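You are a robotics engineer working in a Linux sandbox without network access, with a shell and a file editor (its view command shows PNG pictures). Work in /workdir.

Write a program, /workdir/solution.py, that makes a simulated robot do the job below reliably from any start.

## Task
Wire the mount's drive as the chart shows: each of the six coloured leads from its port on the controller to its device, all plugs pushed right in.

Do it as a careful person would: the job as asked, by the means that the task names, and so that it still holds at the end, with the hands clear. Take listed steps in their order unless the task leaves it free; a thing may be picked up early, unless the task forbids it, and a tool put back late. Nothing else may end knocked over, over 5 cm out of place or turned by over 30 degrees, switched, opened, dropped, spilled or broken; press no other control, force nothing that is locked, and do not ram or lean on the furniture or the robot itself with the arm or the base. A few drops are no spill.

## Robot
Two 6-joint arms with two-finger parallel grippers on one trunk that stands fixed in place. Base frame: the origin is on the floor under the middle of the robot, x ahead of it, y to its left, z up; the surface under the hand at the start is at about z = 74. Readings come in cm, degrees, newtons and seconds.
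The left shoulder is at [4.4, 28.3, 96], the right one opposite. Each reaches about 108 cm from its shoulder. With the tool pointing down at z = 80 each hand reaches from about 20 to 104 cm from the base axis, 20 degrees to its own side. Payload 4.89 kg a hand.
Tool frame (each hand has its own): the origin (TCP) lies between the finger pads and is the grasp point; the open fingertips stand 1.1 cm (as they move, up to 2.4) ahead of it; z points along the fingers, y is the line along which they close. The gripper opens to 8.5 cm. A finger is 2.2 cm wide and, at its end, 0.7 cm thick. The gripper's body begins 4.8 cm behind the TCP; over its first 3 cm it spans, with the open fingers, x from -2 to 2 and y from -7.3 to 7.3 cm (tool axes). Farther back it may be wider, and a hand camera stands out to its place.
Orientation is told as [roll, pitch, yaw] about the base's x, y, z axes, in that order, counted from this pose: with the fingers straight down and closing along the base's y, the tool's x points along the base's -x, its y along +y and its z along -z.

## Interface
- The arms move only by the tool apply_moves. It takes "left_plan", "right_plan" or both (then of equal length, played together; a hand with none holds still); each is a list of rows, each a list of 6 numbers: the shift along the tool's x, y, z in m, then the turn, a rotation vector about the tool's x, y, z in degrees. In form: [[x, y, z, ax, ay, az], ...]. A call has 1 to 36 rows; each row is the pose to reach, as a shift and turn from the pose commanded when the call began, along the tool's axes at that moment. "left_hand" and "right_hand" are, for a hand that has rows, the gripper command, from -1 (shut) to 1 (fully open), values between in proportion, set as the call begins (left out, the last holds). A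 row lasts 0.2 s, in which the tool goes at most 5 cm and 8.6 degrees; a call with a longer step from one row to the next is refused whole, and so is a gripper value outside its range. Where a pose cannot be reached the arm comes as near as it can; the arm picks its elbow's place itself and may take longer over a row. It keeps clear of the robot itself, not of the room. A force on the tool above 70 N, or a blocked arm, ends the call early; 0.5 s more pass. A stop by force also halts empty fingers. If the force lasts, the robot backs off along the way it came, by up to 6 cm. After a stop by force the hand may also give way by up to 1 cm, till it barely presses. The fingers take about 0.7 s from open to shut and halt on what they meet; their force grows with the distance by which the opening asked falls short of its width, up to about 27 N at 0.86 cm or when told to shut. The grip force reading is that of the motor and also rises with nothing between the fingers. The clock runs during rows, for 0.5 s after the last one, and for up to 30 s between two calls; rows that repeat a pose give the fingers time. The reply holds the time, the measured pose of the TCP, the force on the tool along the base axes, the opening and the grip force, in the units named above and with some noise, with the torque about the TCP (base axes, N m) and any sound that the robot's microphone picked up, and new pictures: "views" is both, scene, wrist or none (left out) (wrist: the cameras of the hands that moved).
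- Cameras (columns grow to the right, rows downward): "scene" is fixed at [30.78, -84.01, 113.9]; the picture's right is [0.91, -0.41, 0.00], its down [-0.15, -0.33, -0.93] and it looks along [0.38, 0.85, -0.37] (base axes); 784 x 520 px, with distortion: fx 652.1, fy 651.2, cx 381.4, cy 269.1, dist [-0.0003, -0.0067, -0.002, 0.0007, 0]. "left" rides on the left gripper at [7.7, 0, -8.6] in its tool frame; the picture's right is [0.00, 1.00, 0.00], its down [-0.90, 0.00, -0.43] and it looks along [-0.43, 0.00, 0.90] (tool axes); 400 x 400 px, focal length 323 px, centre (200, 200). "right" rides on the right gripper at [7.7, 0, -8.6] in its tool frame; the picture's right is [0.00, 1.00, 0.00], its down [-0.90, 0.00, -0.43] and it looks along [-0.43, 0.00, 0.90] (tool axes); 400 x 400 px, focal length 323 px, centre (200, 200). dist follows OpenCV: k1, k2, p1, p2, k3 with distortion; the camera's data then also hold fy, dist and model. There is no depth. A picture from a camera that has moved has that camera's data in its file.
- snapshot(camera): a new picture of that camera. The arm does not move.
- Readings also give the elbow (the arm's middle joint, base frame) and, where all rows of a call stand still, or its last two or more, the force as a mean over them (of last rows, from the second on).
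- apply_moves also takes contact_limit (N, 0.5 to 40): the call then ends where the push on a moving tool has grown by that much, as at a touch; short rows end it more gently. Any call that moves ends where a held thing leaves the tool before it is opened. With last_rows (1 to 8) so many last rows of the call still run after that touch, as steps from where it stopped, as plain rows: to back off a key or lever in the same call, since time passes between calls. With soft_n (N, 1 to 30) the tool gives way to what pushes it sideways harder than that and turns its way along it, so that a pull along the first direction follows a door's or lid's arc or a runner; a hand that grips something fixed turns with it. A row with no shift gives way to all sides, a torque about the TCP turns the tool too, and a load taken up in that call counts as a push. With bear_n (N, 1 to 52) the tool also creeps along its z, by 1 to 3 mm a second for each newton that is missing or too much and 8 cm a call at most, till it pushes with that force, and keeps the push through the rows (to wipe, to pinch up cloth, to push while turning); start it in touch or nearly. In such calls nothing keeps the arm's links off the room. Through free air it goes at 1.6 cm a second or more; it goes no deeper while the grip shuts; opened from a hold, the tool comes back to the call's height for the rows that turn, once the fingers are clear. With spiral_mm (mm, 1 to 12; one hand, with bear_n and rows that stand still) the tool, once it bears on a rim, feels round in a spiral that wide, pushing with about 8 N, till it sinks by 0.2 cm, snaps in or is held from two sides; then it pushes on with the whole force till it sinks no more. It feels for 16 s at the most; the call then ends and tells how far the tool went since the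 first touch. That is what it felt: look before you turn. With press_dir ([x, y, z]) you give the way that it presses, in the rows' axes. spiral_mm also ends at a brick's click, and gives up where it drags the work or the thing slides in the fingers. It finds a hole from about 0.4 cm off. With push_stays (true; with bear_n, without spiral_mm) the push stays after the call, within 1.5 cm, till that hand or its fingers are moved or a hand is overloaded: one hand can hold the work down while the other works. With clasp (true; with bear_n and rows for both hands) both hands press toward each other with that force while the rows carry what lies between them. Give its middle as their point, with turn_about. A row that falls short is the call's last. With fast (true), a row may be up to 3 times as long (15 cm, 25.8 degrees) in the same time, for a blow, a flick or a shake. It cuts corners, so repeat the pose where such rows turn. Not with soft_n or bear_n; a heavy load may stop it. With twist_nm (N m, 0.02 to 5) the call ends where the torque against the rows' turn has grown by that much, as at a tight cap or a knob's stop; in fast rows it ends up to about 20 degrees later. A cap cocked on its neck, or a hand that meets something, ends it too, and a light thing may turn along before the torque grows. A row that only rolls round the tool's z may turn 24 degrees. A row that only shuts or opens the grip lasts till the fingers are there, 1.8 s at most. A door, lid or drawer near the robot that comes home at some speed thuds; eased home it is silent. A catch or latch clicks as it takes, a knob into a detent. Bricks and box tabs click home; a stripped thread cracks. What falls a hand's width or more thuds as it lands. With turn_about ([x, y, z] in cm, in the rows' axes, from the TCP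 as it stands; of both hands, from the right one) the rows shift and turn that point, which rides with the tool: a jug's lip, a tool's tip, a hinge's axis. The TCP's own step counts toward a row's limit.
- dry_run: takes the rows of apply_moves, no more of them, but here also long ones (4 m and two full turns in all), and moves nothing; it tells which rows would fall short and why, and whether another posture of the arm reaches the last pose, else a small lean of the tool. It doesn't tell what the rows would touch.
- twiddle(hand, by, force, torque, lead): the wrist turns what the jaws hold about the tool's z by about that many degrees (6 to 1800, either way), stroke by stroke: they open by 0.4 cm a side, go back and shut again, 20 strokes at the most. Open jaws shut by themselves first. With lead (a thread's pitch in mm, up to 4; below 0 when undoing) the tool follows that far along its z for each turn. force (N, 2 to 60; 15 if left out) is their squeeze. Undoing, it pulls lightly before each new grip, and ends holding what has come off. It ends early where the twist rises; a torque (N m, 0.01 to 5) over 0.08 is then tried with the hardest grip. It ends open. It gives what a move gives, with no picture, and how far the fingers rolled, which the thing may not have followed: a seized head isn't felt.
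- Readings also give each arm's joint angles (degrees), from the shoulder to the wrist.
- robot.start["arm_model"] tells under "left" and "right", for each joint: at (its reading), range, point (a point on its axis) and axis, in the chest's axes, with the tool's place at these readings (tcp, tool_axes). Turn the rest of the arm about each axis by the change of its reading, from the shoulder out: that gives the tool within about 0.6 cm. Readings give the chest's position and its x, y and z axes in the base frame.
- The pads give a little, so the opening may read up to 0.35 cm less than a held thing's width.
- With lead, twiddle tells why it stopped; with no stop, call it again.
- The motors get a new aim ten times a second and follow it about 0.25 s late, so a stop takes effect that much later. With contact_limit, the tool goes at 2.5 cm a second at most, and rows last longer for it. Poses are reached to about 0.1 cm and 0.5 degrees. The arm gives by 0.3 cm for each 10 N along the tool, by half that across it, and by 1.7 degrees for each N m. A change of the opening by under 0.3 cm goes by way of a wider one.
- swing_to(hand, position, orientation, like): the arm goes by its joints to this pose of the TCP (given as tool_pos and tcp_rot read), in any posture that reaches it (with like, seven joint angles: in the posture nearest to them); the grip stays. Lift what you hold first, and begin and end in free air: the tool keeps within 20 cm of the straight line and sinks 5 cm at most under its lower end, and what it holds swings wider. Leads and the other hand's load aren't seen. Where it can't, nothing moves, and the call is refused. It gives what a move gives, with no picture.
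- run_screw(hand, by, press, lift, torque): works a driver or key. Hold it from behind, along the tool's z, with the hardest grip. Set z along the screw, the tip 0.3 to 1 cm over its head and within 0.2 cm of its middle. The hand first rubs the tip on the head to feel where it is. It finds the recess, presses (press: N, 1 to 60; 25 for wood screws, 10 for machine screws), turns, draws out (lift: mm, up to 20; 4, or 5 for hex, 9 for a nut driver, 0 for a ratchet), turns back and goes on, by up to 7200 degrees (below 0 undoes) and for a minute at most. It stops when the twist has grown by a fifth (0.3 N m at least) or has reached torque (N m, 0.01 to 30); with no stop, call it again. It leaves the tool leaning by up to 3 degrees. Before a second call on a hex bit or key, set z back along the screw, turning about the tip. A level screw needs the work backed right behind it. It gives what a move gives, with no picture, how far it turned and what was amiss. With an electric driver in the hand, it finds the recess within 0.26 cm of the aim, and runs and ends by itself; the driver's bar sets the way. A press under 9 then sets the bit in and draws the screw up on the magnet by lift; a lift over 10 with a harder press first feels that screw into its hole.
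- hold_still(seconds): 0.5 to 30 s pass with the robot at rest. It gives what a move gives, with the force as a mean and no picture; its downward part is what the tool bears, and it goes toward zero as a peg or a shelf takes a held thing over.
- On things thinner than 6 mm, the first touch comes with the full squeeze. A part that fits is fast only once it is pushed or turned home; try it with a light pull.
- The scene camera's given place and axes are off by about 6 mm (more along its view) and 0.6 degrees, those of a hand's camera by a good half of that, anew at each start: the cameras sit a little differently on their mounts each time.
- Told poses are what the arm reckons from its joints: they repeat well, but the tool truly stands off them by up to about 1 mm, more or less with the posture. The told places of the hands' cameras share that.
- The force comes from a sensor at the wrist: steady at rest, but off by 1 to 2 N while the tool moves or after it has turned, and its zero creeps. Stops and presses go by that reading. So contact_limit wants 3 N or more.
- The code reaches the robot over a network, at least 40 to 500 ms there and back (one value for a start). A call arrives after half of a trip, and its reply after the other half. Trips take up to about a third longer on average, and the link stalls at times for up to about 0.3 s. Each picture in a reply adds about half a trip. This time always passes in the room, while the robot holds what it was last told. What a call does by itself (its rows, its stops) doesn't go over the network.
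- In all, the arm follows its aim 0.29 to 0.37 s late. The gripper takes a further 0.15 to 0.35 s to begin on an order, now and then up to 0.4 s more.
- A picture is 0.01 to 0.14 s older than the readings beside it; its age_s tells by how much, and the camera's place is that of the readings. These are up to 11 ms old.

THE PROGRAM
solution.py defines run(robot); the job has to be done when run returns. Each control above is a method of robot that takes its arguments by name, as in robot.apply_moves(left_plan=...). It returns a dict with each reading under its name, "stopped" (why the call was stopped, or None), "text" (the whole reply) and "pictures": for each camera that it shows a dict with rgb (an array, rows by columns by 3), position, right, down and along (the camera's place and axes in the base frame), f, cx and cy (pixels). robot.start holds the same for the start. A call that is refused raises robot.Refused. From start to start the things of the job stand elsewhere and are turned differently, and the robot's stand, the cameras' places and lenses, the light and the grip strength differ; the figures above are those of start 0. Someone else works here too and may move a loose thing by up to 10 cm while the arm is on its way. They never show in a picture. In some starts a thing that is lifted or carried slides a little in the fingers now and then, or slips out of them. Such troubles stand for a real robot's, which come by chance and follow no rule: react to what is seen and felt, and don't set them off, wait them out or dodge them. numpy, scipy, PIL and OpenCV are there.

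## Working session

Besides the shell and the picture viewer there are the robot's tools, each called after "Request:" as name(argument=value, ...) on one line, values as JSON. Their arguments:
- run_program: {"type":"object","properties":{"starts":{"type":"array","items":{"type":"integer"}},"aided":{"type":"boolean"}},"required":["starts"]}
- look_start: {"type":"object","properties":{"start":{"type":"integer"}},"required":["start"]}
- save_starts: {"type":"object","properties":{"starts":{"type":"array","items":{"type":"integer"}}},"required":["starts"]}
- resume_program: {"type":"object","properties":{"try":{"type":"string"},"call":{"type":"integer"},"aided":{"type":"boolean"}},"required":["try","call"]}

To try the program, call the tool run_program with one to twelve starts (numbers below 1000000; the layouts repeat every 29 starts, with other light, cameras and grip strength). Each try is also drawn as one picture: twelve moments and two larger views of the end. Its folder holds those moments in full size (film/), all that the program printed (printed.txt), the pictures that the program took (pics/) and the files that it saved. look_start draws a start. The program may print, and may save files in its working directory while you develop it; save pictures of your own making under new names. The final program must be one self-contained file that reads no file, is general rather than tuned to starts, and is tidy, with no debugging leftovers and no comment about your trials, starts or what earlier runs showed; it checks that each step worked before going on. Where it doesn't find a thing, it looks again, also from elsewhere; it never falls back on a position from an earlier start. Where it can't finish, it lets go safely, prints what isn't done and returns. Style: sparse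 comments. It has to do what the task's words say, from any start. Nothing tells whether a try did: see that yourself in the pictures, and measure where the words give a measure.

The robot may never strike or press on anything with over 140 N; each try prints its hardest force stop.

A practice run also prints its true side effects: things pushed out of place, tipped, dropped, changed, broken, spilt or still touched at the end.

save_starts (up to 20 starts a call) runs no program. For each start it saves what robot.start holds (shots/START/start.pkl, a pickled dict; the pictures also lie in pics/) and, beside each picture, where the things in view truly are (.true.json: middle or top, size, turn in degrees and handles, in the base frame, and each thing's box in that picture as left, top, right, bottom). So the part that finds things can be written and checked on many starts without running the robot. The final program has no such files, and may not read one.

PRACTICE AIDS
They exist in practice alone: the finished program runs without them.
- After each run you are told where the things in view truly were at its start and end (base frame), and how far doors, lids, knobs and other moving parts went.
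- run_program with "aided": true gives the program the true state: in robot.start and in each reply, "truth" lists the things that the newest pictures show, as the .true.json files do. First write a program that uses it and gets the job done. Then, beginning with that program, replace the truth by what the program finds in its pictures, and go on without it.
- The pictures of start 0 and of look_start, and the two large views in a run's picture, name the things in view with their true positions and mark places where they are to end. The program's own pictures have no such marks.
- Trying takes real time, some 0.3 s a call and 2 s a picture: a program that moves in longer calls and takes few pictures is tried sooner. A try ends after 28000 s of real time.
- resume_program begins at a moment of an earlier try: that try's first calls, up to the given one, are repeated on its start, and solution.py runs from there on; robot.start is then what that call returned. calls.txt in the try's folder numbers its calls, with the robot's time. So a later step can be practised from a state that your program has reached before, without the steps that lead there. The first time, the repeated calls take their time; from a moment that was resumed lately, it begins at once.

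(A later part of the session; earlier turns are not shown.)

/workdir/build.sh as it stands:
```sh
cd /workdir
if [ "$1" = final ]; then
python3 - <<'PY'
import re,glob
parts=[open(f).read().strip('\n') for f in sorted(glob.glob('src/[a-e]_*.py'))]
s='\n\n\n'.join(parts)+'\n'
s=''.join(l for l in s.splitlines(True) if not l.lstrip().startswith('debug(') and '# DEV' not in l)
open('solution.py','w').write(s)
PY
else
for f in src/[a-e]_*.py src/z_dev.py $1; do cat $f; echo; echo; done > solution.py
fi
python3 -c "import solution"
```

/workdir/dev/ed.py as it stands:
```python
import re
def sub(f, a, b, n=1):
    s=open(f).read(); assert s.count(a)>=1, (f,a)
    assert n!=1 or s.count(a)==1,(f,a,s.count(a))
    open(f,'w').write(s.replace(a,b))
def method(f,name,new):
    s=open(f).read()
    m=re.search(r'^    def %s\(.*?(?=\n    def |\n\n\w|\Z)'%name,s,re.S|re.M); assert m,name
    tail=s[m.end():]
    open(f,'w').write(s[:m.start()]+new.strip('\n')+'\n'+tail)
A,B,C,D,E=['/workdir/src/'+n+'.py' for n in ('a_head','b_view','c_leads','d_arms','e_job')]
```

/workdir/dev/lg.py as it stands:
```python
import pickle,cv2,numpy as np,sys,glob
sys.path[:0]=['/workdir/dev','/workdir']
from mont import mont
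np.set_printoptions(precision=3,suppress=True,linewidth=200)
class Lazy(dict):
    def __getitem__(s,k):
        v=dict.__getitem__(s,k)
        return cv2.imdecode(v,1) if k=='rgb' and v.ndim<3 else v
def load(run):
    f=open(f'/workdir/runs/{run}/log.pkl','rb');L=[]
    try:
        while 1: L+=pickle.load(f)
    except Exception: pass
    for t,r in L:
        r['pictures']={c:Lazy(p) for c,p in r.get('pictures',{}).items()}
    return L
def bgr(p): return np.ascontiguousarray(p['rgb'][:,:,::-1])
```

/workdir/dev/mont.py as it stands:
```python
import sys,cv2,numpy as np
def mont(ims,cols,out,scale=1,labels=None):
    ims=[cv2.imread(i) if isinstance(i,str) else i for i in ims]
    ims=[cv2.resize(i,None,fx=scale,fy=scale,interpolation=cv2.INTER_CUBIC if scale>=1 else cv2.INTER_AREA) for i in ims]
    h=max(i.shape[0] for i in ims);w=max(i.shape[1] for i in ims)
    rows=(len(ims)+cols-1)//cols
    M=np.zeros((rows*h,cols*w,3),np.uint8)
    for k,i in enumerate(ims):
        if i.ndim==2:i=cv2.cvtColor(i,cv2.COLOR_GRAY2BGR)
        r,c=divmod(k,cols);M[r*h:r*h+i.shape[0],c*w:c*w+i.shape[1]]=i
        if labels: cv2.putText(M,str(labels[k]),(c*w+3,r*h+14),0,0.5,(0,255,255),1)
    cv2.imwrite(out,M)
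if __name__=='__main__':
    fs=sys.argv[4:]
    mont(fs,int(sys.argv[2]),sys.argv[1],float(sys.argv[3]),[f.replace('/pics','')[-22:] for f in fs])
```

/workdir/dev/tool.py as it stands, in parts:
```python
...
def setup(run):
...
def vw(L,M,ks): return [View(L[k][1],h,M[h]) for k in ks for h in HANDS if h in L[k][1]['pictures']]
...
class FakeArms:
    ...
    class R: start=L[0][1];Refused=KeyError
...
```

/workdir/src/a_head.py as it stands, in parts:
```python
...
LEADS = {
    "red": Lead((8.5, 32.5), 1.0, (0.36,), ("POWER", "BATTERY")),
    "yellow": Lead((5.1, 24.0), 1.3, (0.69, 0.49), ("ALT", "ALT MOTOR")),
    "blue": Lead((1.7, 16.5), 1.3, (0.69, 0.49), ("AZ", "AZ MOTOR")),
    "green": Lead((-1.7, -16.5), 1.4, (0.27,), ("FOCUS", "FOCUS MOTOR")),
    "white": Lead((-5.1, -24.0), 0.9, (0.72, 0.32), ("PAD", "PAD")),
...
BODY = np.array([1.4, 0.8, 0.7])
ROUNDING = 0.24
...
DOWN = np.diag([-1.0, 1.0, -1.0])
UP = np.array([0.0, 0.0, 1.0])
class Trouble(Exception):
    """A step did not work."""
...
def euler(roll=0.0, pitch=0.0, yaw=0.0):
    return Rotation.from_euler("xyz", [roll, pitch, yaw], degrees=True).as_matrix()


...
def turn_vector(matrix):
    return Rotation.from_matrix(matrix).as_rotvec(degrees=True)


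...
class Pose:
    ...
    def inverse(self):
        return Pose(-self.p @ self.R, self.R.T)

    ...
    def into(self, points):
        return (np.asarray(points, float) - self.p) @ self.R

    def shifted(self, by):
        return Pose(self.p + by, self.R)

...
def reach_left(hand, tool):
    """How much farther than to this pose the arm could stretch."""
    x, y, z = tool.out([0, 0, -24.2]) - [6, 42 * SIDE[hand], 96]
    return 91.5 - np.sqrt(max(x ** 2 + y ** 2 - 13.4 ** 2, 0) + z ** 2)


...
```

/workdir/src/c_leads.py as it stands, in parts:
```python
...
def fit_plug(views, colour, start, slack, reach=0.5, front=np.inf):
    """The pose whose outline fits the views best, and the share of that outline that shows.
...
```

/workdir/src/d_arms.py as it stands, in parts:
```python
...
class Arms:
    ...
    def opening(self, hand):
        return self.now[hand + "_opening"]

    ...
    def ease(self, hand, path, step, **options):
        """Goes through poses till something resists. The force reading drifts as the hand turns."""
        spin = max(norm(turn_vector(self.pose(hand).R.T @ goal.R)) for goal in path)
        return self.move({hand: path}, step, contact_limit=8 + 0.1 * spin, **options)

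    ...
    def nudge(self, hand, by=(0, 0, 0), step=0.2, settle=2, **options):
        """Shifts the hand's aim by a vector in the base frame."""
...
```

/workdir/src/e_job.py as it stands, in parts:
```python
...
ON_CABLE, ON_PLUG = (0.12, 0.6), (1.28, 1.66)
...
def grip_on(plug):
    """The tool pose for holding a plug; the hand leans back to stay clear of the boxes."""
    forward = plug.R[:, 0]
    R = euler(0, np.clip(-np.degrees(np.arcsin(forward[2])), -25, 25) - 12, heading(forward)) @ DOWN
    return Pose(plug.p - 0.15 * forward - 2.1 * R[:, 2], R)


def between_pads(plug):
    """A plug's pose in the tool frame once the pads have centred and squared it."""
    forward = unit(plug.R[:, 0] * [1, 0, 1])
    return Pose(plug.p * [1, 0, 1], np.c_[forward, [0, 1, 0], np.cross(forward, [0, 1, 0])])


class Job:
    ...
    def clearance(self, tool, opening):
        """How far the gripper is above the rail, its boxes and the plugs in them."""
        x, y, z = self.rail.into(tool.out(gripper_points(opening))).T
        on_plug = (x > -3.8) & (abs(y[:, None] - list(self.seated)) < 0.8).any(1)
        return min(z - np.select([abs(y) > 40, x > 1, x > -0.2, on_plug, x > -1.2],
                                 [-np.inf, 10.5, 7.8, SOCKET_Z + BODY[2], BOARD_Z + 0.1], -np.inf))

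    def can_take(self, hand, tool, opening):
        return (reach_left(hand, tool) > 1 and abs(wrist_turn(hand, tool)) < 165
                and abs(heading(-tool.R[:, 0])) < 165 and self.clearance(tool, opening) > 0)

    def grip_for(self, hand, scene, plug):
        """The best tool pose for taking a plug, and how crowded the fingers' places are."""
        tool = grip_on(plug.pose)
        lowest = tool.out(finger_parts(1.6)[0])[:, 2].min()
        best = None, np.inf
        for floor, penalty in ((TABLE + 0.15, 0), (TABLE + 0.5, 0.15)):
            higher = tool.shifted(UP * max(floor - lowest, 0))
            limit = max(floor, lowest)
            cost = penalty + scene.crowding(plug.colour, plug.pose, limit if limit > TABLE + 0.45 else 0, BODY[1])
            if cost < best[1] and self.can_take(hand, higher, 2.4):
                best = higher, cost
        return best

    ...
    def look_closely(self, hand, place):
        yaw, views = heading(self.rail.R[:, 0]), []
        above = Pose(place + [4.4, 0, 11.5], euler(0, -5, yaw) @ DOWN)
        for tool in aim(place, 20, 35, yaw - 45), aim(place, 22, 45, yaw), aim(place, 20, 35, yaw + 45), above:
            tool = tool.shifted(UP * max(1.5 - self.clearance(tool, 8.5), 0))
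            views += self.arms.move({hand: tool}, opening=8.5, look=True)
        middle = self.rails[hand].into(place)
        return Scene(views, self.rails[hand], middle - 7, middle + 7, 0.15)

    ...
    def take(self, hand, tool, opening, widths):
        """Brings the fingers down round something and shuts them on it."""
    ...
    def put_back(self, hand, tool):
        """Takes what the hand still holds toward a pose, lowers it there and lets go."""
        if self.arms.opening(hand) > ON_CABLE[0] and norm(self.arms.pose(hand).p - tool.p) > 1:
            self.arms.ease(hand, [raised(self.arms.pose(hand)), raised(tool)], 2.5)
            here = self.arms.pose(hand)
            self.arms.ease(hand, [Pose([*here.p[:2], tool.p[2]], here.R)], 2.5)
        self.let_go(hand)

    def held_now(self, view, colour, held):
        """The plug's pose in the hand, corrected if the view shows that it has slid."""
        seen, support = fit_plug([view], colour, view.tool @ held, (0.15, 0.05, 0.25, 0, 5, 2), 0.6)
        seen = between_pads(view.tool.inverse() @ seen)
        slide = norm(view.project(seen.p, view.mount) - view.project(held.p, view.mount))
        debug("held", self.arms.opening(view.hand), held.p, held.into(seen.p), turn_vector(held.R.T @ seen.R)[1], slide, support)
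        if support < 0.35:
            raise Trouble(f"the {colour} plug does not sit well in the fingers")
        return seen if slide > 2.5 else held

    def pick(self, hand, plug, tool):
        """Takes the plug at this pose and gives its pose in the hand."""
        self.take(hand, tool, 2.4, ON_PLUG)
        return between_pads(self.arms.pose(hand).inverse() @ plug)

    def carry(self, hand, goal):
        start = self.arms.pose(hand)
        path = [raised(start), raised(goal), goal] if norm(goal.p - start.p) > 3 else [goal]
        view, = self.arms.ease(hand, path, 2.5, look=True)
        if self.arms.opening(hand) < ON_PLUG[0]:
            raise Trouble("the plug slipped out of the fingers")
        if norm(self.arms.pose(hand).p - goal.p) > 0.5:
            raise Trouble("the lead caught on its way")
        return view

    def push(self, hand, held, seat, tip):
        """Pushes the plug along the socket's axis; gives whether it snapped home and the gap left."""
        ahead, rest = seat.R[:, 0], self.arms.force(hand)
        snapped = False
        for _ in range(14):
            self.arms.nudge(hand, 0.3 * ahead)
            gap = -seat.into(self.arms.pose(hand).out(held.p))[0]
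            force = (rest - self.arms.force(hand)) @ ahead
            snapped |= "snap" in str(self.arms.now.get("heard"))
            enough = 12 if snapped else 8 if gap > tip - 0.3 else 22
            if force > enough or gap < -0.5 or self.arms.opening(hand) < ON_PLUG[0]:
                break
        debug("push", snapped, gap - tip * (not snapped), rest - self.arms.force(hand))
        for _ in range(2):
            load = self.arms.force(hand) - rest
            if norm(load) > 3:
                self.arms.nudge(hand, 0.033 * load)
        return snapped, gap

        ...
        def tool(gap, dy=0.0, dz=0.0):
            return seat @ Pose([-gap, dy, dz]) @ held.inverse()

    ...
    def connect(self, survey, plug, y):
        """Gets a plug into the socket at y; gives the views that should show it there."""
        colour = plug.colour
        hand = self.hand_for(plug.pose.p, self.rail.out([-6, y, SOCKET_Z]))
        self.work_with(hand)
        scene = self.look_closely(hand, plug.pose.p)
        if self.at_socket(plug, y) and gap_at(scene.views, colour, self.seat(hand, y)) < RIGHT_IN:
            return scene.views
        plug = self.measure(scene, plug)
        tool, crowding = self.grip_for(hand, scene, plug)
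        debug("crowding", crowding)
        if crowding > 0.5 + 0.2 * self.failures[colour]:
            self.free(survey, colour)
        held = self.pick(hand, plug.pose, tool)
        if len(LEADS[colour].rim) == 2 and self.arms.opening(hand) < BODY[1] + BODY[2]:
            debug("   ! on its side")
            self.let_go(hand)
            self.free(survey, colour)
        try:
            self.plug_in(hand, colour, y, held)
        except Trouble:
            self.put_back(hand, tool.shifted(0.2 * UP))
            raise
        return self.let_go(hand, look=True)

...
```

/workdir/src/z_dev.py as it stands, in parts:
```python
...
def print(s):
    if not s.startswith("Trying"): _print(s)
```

```bash
cd /workdir/dev && awk -F'[][]' '($2>=294 && $2<=348)||($2>=420&&$2<=534)' ../runs/021_start177/log.txt | sed 's/  */ /g' | cut -c1-150; python3 -c "
from lg import *
L=load('021_start177')
for k in list(range(301,334))+list(range(509,520)):
    t,r=L[k];h='left' if 'left_plan' in r['args'] else 'right'
    print(k,t.split('/')[-1],h[0],r[h+'_tool_pos'],r.get(h+'_mean force',r[h+'_contact_force']),r[h+'_opening'],r[h+'_grip_force'],r.get('heard') or '')
"
```

```text
[294] plan 5.391 {'r': 2.4, 'y': 0.4, 'w': 0.5, 'p': 2.1} {}
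[299] measure yellow [-23.02 17.38 0.68] [0.1 0.6 2.3] 0.99 [-23.08 17.38 0.66] [89.9 2. 2.2] 0.81
[299] crowding 0.000
[302] take 1.600
[303] held 1.600 [-0.15 -0. 2.15] [-0.12 0. -0.38] -2.737 8.346 0.938
[309] push False -0.125 [10.33 0.77 1.09]
[312] held 1.600 [ 0.05 -0. 2.5 ] [ 0. 0. -0.02] -3.612 0.282 1.000
[318] push False -0.083 [13.66 1.71 -0.99]
[321] held 1.600 [ 0.05 -0. 2.5 ] [ 0.01 0. -0.03] -3.637 0.298 0.940
[329] push False -0.956 [24.7 2.8 -2.65]
[333] seated yellow 5.100 0.495 1.000
[333] TROUBLE the yellow plug is not right in
[348] ! connect/look_closely None None ['right hand out of reach, approached as far as the arm can: row 5 (row 5: joint 3 at its end (1 is at']
[348] measure yellow [-1.8 5.17 3.28] [ 0.1 -2.3 1. ] 1.00 [-1.85 5.16 3.27] [84.3 -3.9 -0.1] 0.85
[348] crowding inf
[348] lay yellow left [[-22.5, 20.6, 0.4], [-24.0, 17.1, 0.4]] 84 50 7.000
[420] ! connect/look_closely None None ['right hand out of reach, approached as far as the arm can: row 5 (row 5: joint 3 at its end (1 is at']
[420] measure yellow [-1.79 5.2 3.3 ] [ 0.4 -1.4 -0. ] 1.00 [-1.83 5.2 3.26] [85.1 -1.9 -0.6] 0.84
[420] crowding inf
[420] lay yellow left [[-24.1, 21.3, 1.1], [-24.0, 19.1, 0.4]] -84 -105 7.000
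[424] take 0.290
[429] TROUBLE the yellow plug did not lie free
[444] ! connect/look_closely None None ['right hand out of reach, approached as far as the arm can: row 5 (row 5: joint 3 at its end (1 is at']
[444] measure yellow [-1.79 5.21 3.33] [ 0.3 -2.4 0.1] 1.00 [-1.82 5.21 3.26] [85.1 -1.9 -0.6] 0.87
[444] crowding 0.002
[447] take 1.600
[448] held 1.600 [-0.15 0. 2.11] [ 0.04 0. -0.02] 1.495 0.311 1.000
[457] push True -0.176 [17.72 1.2 -0.33]
[461] seated yellow 5.100 -0.087 1.000
[476] measure yellow [-22.4 24.25 0.79] [ 0.4 7.9 80.8] 0.97 [-22.4 24.25 0.78] [102.2 7.7 80.9] 0.94
[476] crowding 0.112
[479] take 1.600
[480] held 1.600 [-0.17 0. 2.09] [-0. 0. -0.05] -1.237 0.953 1.000
[488] push True -0.047 [12.57 -0.13 -1.06]
[492] seated yellow 24.000 -0.003 1.000
[502] plan 4.927 {'r': 2.3, 'w': 0.5, 'p': 2.0} {}
[507] measure white [-23.7 -20.64 0.66] [ -1.2 -0.4 -18.2] 0.96 [-23.72 -20.65 0.72] [ 80.5 -1.7 -18.8] 0.88
[507] crowding 0.001
[510] take 1.600
[511] held 1.600 [-0.17 0. 2.13] [-0.12 0. -0.25] -0.845 6.177 0.478
[516] ! plug_in/push stopped in row 4 (right hand): the held thing left the tool None []
[516] push False -0.824 [ 8.92 1.52 -0.99]
[517] ! plug_in/push stopped in row 4 (right hand): the held thing left the tool None []
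[519] seated white -5.100 0.985 1.000
[519] TROUBLE the white plug is not right in
[534] measure white [-1.94 -5.19 2.51] [ -1.5 21.8 -175. ] 0.88 [-1.96 -5.19 2.5 ] [ 85.7 22. -174.9] 0.90
[534] crowding inf
[534] lay white right [[-22.0, -18.9, 0.2], [-24.0, -19.1, 0.4]] -84 -75 8.000
301 take r [65.78, 11.33, 76.98] [-0.2, 0.1, 0.5] 2.44 0.1 
302 take r [65.78, 11.33, 76.99] [-0.11, -0.02, 0.48] 1.6 24.3 
303 ease r [85.1, -0.89, 79.68] [0.1, -0.04, -0.14] 1.6 24.7 
304 place r [85.92, -0.94, 80.16] [0.08, 0.13, -0.39] 1.6 24.5 
305 place r [86.08, -0.9, 80.09] [0.07, 0.12, -0.47] 1.6 24.8 
306 place r [85.97, -0.84, 80.08] [0.0, -0.14, -0.41] 1.6 25.2 
307 push r [86.22, -0.85, 80.08] [0.0, 0.33, -0.23] 1.6 24.6 
308 push r [86.45, -0.86, 80.02] [-3.61, 0.07, -0.87] 1.6 25.3 
309 push r [86.48, -0.8, 79.99] [-10.33, -0.91, -1.5] 1.6 25.7 
310 push r [86.44, -0.84, 79.95] [-2.82, 0.77, -1.51] 1.6 24.9 
311 push r [86.41, -0.86, 80.01] [-1.23, -0.18, -1.02] 1.6 24.9 
312 plug_in r [85.57, -0.82, 80.02] [0.32, -0.14, -0.33] 1.6 24.7 
313 place r [85.97, -0.97, 80.29] [-0.04, 0.32, -0.4] 1.6 24.8 
314 place r [85.97, -0.84, 80.29] [0.08, 0.04, -0.53] 1.6 24.9 
315 place r [85.94, -0.95, 80.3] [0.37, 0.2, -0.32] 1.6 24.6 
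316 push r [86.29, -0.91, 80.26] [-0.09, -0.02, -0.3] 1.6 25.1 
317 push r [86.39, -0.91, 80.26] [-4.19, -0.74, -0.46] 1.6 24.8 
318 push r [86.46, -0.84, 80.25] [-13.29, -1.51, 0.67] 1.6 24.6 
319 push r [86.4, -0.96, 80.22] [-2.49, 0.57, -1.58] 1.6 24.5 
320 push r [86.39, -0.97, 80.23] [-0.9, 0.06, -0.54] 1.6 24.5 
321 plug_in r [85.44, -0.99, 80.22] [0.29, -0.09, -0.35] 1.6 24.4 
322 place r [85.96, -0.87, 79.94] [0.12, -0.12, -0.41] 1.6 25.0 
323 push r [86.24, -0.87, 79.97] [-0.03, 0.02, -0.69] 1.6 24.7 
324 push r [86.45, -0.86, 79.92] [-3.85, -0.47, -0.72] 1.6 24.6 
325 push r [86.72, -0.91, 79.74] [-5.36, 0.18, -3.14] 1.6 24.9 
326 push r [86.89, -0.9, 79.7] [-9.78, -0.77, -2.67] 1.6 24.6 
327 push r [87.07, -0.85, 79.74] [-12.11, -1.78, -2.42] 1.6 24.7 
328 push r [87.12, -0.84, 79.77] [-21.17, -2.18, -0.59] 1.6 24.5 
329 push r [87.35, -0.83, 79.97] [-24.58, -2.92, 2.24] 1.6 25.0 
330 push r [87.33, -0.86, 79.95] [2.88, 3.34, -2.49] 1.6 24.1 
331 push r [87.32, -0.85, 79.95] [0.85, 1.23, -0.45] 1.6 25.1 
332 let_go r [87.32, -0.85, 79.97] [0.11, 0.2, -0.35] 2.31 0.1 
333 rise r [87.36, -0.82, 85.02] [0.13, -0.02, -0.43] 2.31 0.1 
509 take r [65.17, -26.48, 76.95] [0.3, 0.1, 0.2] 2.41 0.1 
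510 take r [65.17, -26.48, 76.96] [0.17, 0.06, 0.47] 1.6 24.9 
511 ease r [85.51, -11.1, 79.71] [-0.45, -0.31, -0.71] 1.6 24.9 
512 place r [86.3, -11.08, 79.89] [-0.74, -0.08, -0.81] 1.6 25.3 
513 push r [86.63, -11.03, 79.87] [-0.81, -0.5, -0.97] 1.6 24.9 
514 push r [86.85, -11.07, 79.89] [-3.9, -0.28, -0.82] 1.6 24.6 
515 push r [87.01, -11.07, 79.82] [-6.44, -0.43, -2.33] 1.6 24.8 
516 push r [87.49, -11.01, 79.98] [-9.66, -1.6, 0.18] 0.0 14.5 
517 push r [87.25, -11.1, 80.0] [-0.4, -0.05, -0.57] 0.0 19.4 
518 let_go r [87.25, -11.1, 79.99] [-0.27, -0.05, -0.8] 2.27 0.0 
519 rise r [87.26, -11.12, 85.01] [-0.48, -0.5, -0.94] 2.27 0.1 
```

```bash
cd /workdir/dev && python3 -c "
from lg import *
L=load('021_start177')
ims=[];lab=[]
for k in list(range(298,334))+[345,346,347]+list(range(506,520)):
    for h,p in L[k][1]['pictures'].items(): ims.append(bgr(p));lab.append(f'{k} {h}')
mont(ims,4,'../v/a.png',1,lab)
"
```

```text
(no output)
```

View /workdir/v/a.png

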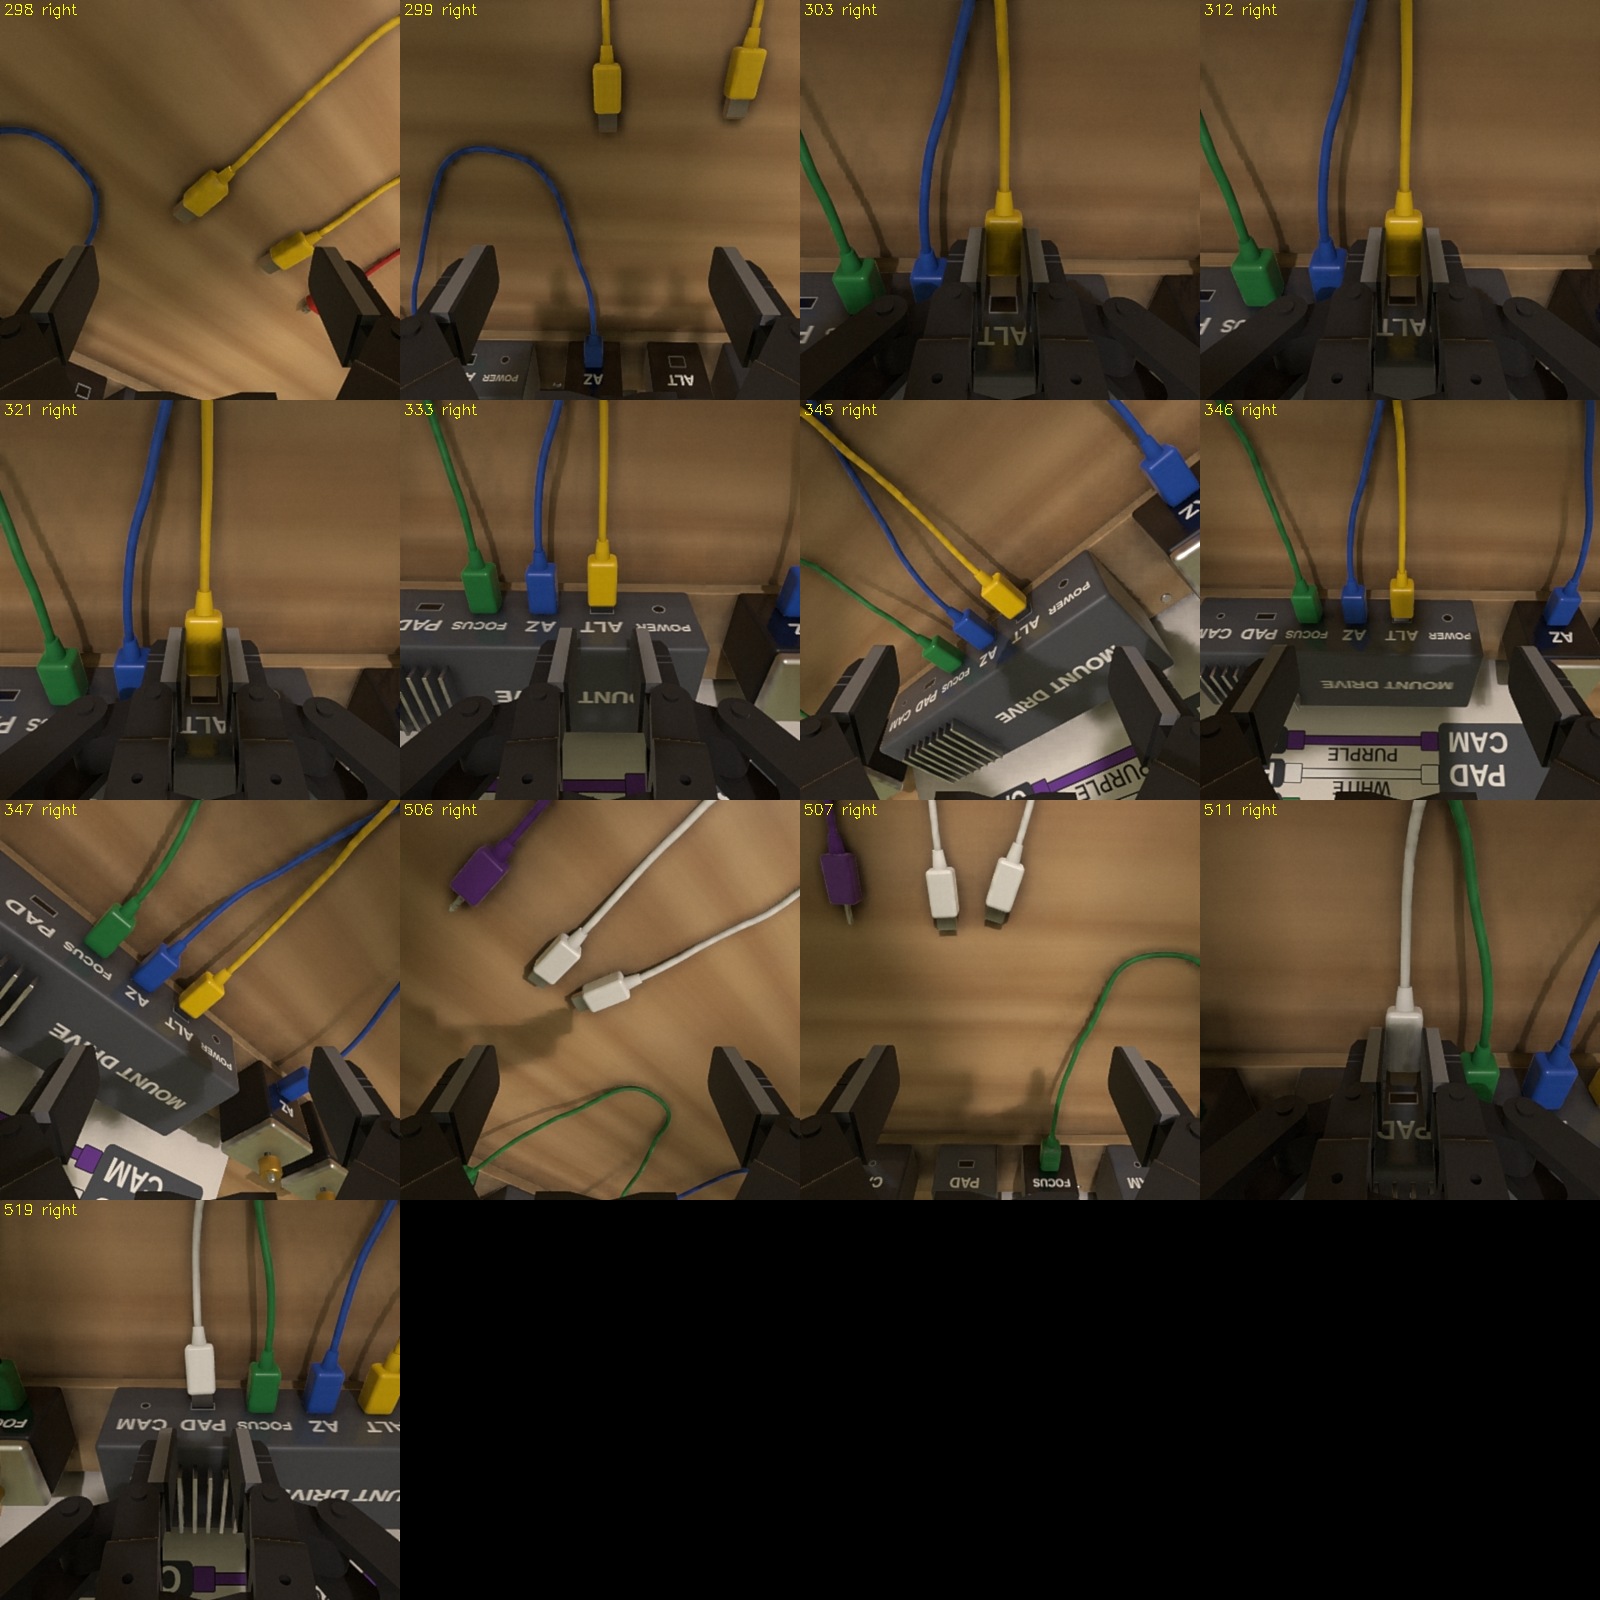

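```bash
cd /workdir/dev && cat > sl.py <<'E'
from tool import *
S.debug=lambda *a:None
for run,items in (('021_start177',((303,'yellow'),(312,'yellow'),(321,'yellow'),(511,'white'),(448,'yellow'),(480,'yellow'))),('017_start150',((182,None),))):
    L,M,RL=setup(run)
    for k,c in items:
        if not c: c=re.findall(r'measure (\w+)',open(f'../runs/{run}/log.txt').read().split(f'[{k}]')[0])[-1]
        v,=vw(L,M,[k]);h0=grip_on(Pose([0,0,0])).inverse()
        out=[]
        for sl in ((0.15,0.05,0.25,0,5,2),(0.15,0.05,0.25,0,15,2),(0.3,0.05,0.4,0,25,2)):
            s,q=fit_plug([v],c,v.tool@h0,sl,0.6);s=between_pads(v.tool.inverse()@s)
            out.append(f"{h0.into(s.p)[::2]} rot {turn_vector(h0.R.T@s.R)[1]:.1f} tipz {h0.into(s.out([1.4+LEADS[c].tip,0,0]))[2]:.2f} q{q:.2f}")
        print(run[-3:],k,c[0],' | '.join(out))
E
python3 sl.py; grep -h "\] held" ../runs/01[2357]_*/log.txt ../runs/021_*/log.txt | awk '{print $(NF-1)}' | sort -n | tail -12 | tr '\n' ' '; grep -h "\] held" ../runs/01[2357]_*/log.txt ../runs/021_*/log.txt | wc -l
```

```text
177 303 y [-0.13 -0.39] rot -2.9 tipz -0.25 q0.94 | [-0.11 -0.42] rot -4.8 tipz -0.19 q0.98 | [-0.03 -0.54] rot -10.7 tipz -0.04 q0.98
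177 312 y [-0.12 -0.37] rot -2.2 tipz -0.26 q0.91 | [-0.11 -0.42] rot -6.2 tipz -0.13 q1.00 | [-0.05 -0.51] rot -11.4 tipz 0.02 q1.00
177 321 y [-0.11 -0.37] rot -2.2 tipz -0.27 q0.85 | [-0.11 -0.42] rot -6.3 tipz -0.13 q0.96 | [-0.04 -0.52] rot -11.7 tipz 0.03 q0.94
177 511 w [-0.13 -0.28] rot -0.9 tipz -0.24 q0.41 | [-0.13 -0.28] rot -5.6 tipz -0.06 q0.54 | [-0.16 -0.64] rot -3.7 tipz -0.49 q0.91
177 448 y [ 0.04 -0.01] rot 1.3 tipz -0.07 q1.00 | [0.03 0.01] rot 1.9 tipz -0.08 q1.00 | [ 0.08 -0.04] rot 1.3 tipz -0.10 q1.00
177 480 y [ 0.01 -0.01] rot -1.4 tipz 0.06 q1.00 | [ 0.02 -0.02] rot -1.9 tipz 0.07 q1.00 | [ 0.05 -0.06] rot -2.7 tipz 0.07 q1.00
150 182 p [-0.02 -0.29] rot 2.1 tipz -0.39 q0.98 | [-0.04 -0.27] rot 3.1 tipz -0.42 q0.98 | [ 0.01 -0.32] rot 2.0 tipz -0.42 q0.98
2.165 2.180 2.198 2.306 2.598 2.987 3.074 3.199 4.720 5.668 6.177 8.346 700
```

```bash
cd /workdir/dev && python3 - <<'E'
from ed import *
sub(E,'(0.15, 0.05, 0.25, 0, 5, 2), 0.6)','(0.15, 0.05, 0.25, 0, 12, 2), 0.6)')
sub(E,'''        """The plug's pose in the hand, corrected if the view shows that it has slid."""''','''        """The plug's pose in the hand, corrected if the view shows that it has slid a little."""''')
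sub(E,'''        if support < 0.35:
            raise Trouble(f"the {colour} plug does not sit well in the fingers")''','''        if support < 0.35 or slide > 3.5 + self.failures[colour] ** 2:
            raise Trouble(f"the {colour} plug has slid in the fingers")''')
sub(E,'list(self.seated)) < 0.8).any(1)','list(self.seated)) < BODY[1] - ROUNDING).any(1)')
sub(E,'''    def grip_for(self''','''    def opening_at(self, tool):
        """How wide the fingers open for a plug; there is little room between two sockets."""
        return 2.2 if self.rail.into(tool.p)[0] > -5 else 2.4

    def grip_for(self''')
sub(E,'self.can_take(hand, higher, 2.4)','self.can_take(hand, higher, self.opening_at(tool))')
sub(E,'self.take(hand, tool, 2.4, ON_PLUG)','self.take(hand, tool, self.opening_at(tool), ON_PLUG)')
sub(E,'''            tool = tool.shifted(UP * max(1.5 - self.clearance(tool, 8.5), 0))
''','''            tool = tool.shifted([1.2 * min(reach_left(hand, tool) - 1, 0), 0, 0])
            tool = tool.shifted(UP * max(1.5 - self.clearance(tool, 8.5), 0))
''')
sub(E,'''            self.put_back(hand, tool.shifted(0.2 * UP))
''','''            self.put_back(hand, tool.shifted([min(-10 - self.rail.into(tool.p)[0], 0), 0, 0.2]))
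''')
sub(E,'''    def carry(self, hand, goal):''','''    def check_hold(self, hand):
        if self.arms.opening(hand) < ON_PLUG[0]:
            raise Trouble("the plug slipped out of the fingers")

    def carry(self, hand, goal):''')
sub(E,'''        view, = self.arms.ease(hand, path, 2.5, look=True)
        if self.arms.opening(hand) < ON_PLUG[0]:
            raise Trouble("the plug slipped out of the fingers")
''','''        view, = self.arms.ease(hand, path, 2.5, look=True)
        self.check_hold(hand)
''')
sub(E,'''            self.arms.nudge(hand, 0.3 * ahead)
''','''            self.arms.nudge(hand, 0.3 * ahead)
            self.check_hold(hand)
''')
sub(E,'if force > enough or gap < -0.5 or self.arms.opening(hand) < ON_PLUG[0]:','if force > enough or gap < -0.5:')
E
cd ..; sh build.sh; cd dev; python3 -c "
from tool import *
t=Pose([87.8+4.4,-0.8,77.3+11.5],euler(0,-5,0)@DOWN);r=reach_left('right',t);print(r,reach_left('right',t.shifted([1.2*(r-1),0,0])),reach_left('left',t))
L=load('021_start177');print(L[348][1]['right_tool_pos'],L[348][1]['right_joint angles'])"
```

```text
-2.707352899900215 1.2414444845053083 -3.4179927116368134
[90.43, -1.29, 88.36] [17.6, 78.1, 0.0, 2.2, 86.5, 90.3, 7.2]
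```

Request:
resume_program(try="021_start177", call=333)

```text
start 177: the program ran to its end; ended at 1251 s after 73 calls; force stops 0; side effects: none; picture: runs/022_start177/film.png
truly, at the start (base frame, cm): red lead middle [63.2, 3.8, 74.4]; red plug middle [74.8, 6.8, 74.7], turned -92.0 degrees; red plug middle [74.1, -1.3, 74.7], turned -100.0 degrees; yellow lead middle [68.0, 31.1, 74.3]; yellow plug middle [79.4, 27.6, 74.7], turned -123.0 degrees; yellow plug middle [76.0, 22.2, 74.7], turned -123.0 degrees; blue lead middle [73.1, -14.7, 74.3]; blue plug middle [83.1, -8.2, 74.7], turned -73.0 degrees; blue plug middle [85.0, -14.4, 74.7], turned -73.0 degrees; green lead middle [71.3, -1.9, 74.3]; green plug middle [81.3, 3.9, 74.7], turned -83.0 degrees; green plug middle [83.7, -2.4, 74.7], turned -76.0 degrees; white lead middle [73.0, -32.8, 74.3]; white plug middle [84.6, -34.1, 74.7], turned -112.0 degrees; white plug middle [82.2, -40.0, 74.7], turned -112.0 degrees; purple lead middle [64.5, -26.4, 74.4]
truly, at the end (base frame, cm): yellow lead middle [71.3, 3.8, 75.0]; yellow plug middle [87.7, -0.9, 77.3], turned -89.0 degrees; blue lead middle [77.3, 3.1, 75.6]; blue plug middle [88.3, 10.5, 77.4], turned -90.0 degrees; blue plug middle [88.2, -4.3, 77.4], turned -90.0 degrees; green lead middle [77.3, -15.2, 75.6]; green plug middle [88.3, -7.7, 77.4], turned -90.0 degrees; green plug middle [88.3, -22.5, 77.4], turned -90.0 degrees; white lead middle [54.8, -27.5, 74.3]; white plug middle [65.7, -26.7, 74.7], turned -109.0 degrees; white plug middle [66.1, -30.5, 74.7], turned -87.0 degrees; purple lead middle [54.6, -41.0, 74.3]; purple plug middle [65.5, -36.5, 74.7], turned -92.0 degrees; purple plug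 middle [66.5, -44.7, 74.7], turned -87.0 degrees
Looking again: the sockets were not found.
Looking again: the sockets were not found.
Looking again: the sockets were not found.
Looking again: the sockets were not found.
Giving up: the sockets were not found from any place.
Not done: the red lead is not plugged into the port POWER.
Not done: the red lead is not plugged into the device BATTERY.
Not done: the yellow lead is not plugged into the port ALT.
Not done: the yellow lead is not plugged into the device ALT MOTOR.
Not done: the blue lead is not plugged into the port AZ.
Not done: the blue lead is not plugged into the device AZ MOTOR.
Not done: the green lead is not plugged into the port FOCUS.
Not done: the green lead is not plugged into the device FOCUS MOTOR.
Not done: the white lead is not plugged into the port PAD.
Not done: the white lead is not plugged into the device PAD.
Not done: the purple lead is not plugged into the port CAM.
Not done: the purple lead is not plugged into the device CAM.
0 of 12 plugs are right in.
```

```bash
cd /workdir && cat > dev/res.py <<'E'
ROUNDS=2
def _gb(j):
    j.arms.mounts,j.rails=[{h:Pose(*v) for h,v in d.items()} for d in CAL]
    j.rail=j.rails['left'];j.seated={1.7,16.5,-1.7,-16.5}
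Job.get_bearings=_gb
Job.report=lambda j:print(str(sorted(j.seated)))
E
cd dev; python3 -c "
from tool import *
L,M,RL=setup('021_start177')
open('res.py','a').write('CAL='+repr([{h:(v.p.tolist(),v.R.tolist()) for h,v in d.items()} for d in (M,RL)])+'\n')"; cd ..; sh build.sh dev/res.py
```

```text
(no output)
```

Request:
resume_program(try="021_start177", call=333)

```text
start 177: the program ran to its end; ended at 1229 s after 71 calls; force stops 0; side effects: none; picture: runs/023_start177/film.png
truly, at the start (base frame, cm): red lead middle [63.2, 3.8, 74.4]; red plug middle [74.8, 6.8, 74.7], turned -92.0 degrees; red plug middle [74.1, -1.3, 74.7], turned -100.0 degrees; yellow lead middle [68.0, 31.1, 74.3]; yellow plug middle [79.4, 27.6, 74.7], turned -123.0 degrees; yellow plug middle [76.0, 22.2, 74.7], turned -123.0 degrees; blue lead middle [73.1, -14.7, 74.3]; blue plug middle [83.1, -8.2, 74.7], turned -73.0 degrees; blue plug middle [85.0, -14.4, 74.7], turned -73.0 degrees; green lead middle [71.3, -1.9, 74.3]; green plug middle [81.3, 3.9, 74.7], turned -83.0 degrees; green plug middle [83.7, -2.4, 74.7], turned -76.0 degrees; white lead middle [73.0, -32.8, 74.3]; white plug middle [84.6, -34.1, 74.7], turned -112.0 degrees; white plug middle [82.2, -40.0, 74.7], turned -112.0 degrees; purple lead middle [64.5, -26.4, 74.4]
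truly, at the end (base frame, cm): yellow lead middle [77.7, 8.4, 75.9]; yellow plug middle [88.2, -0.9, 77.4], turned -90.0 degrees; blue lead middle [77.3, 3.1, 75.6]; blue plug middle [88.2, 10.5, 77.4], turned -90.0 degrees; blue plug middle [88.2, -4.3, 77.4], turned -90.0 degrees; green lead middle [77.3, -15.2, 75.6]; green plug middle [88.3, -7.7, 77.4], turned -90.0 degrees; green plug middle [88.3, -22.5, 77.4], turned -90.0 degrees; white lead middle [54.8, -27.5, 74.3]; white plug middle [65.7, -26.7, 74.7], turned -109.0 degrees; white plug middle [66.1, -30.5, 74.7], turned -87.0 degrees; purple lead middle [54.6, -41.0, 74.3]; purple plug middle [65.5, -36.5, 74.7], turned -92.0 degrees; purple plug middle [66.5, -44.7, 74.7], turned -87.0 degrees
[-16.5, -1.7, 1.7, 5.1, 16.5, 24.0]
```

```bash
cd /workdir && grep -v inspect runs/023_start177/log.txt | cut -c1-130; sh build.sh
```

```text
[15] measure yellow [-1.81  5.2   3.35] [ 2.9 -2.9  1.2] 1.00 [-1.86  5.21  3.31] [91.3 -2.1  1.1] 0.84
[15] crowding 0.129
[18] take 1.600
[19] held 1.600 [-0.12  0.    2.14] [ 0.03  0.   -0.02] 2.255 0.128 1.000
[28] push True -0.161 [17.28  1.23 -0.62]
[32] seated yellow 5.100 -0.114 1.000
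[47] measure yellow [-22.26  26.09   0.68] [ 1.5 -0.6 87.1] 0.96 [-22.25  26.09   0.67] [103.   -0.5  87.1] 0.95
[47] crowding 0.277
[50] take 1.600
[51] held 1.600 [-0.15  0.    2.19] [ 0.02  0.   -0.01] 0.190 0.261 1.000
[60] push True -0.054 [12.99 -0.19 -3.11]
[64] seated yellow 24.000 -0.059 1.000
[71] real 280.403 cpu 6.126 MB 276
```

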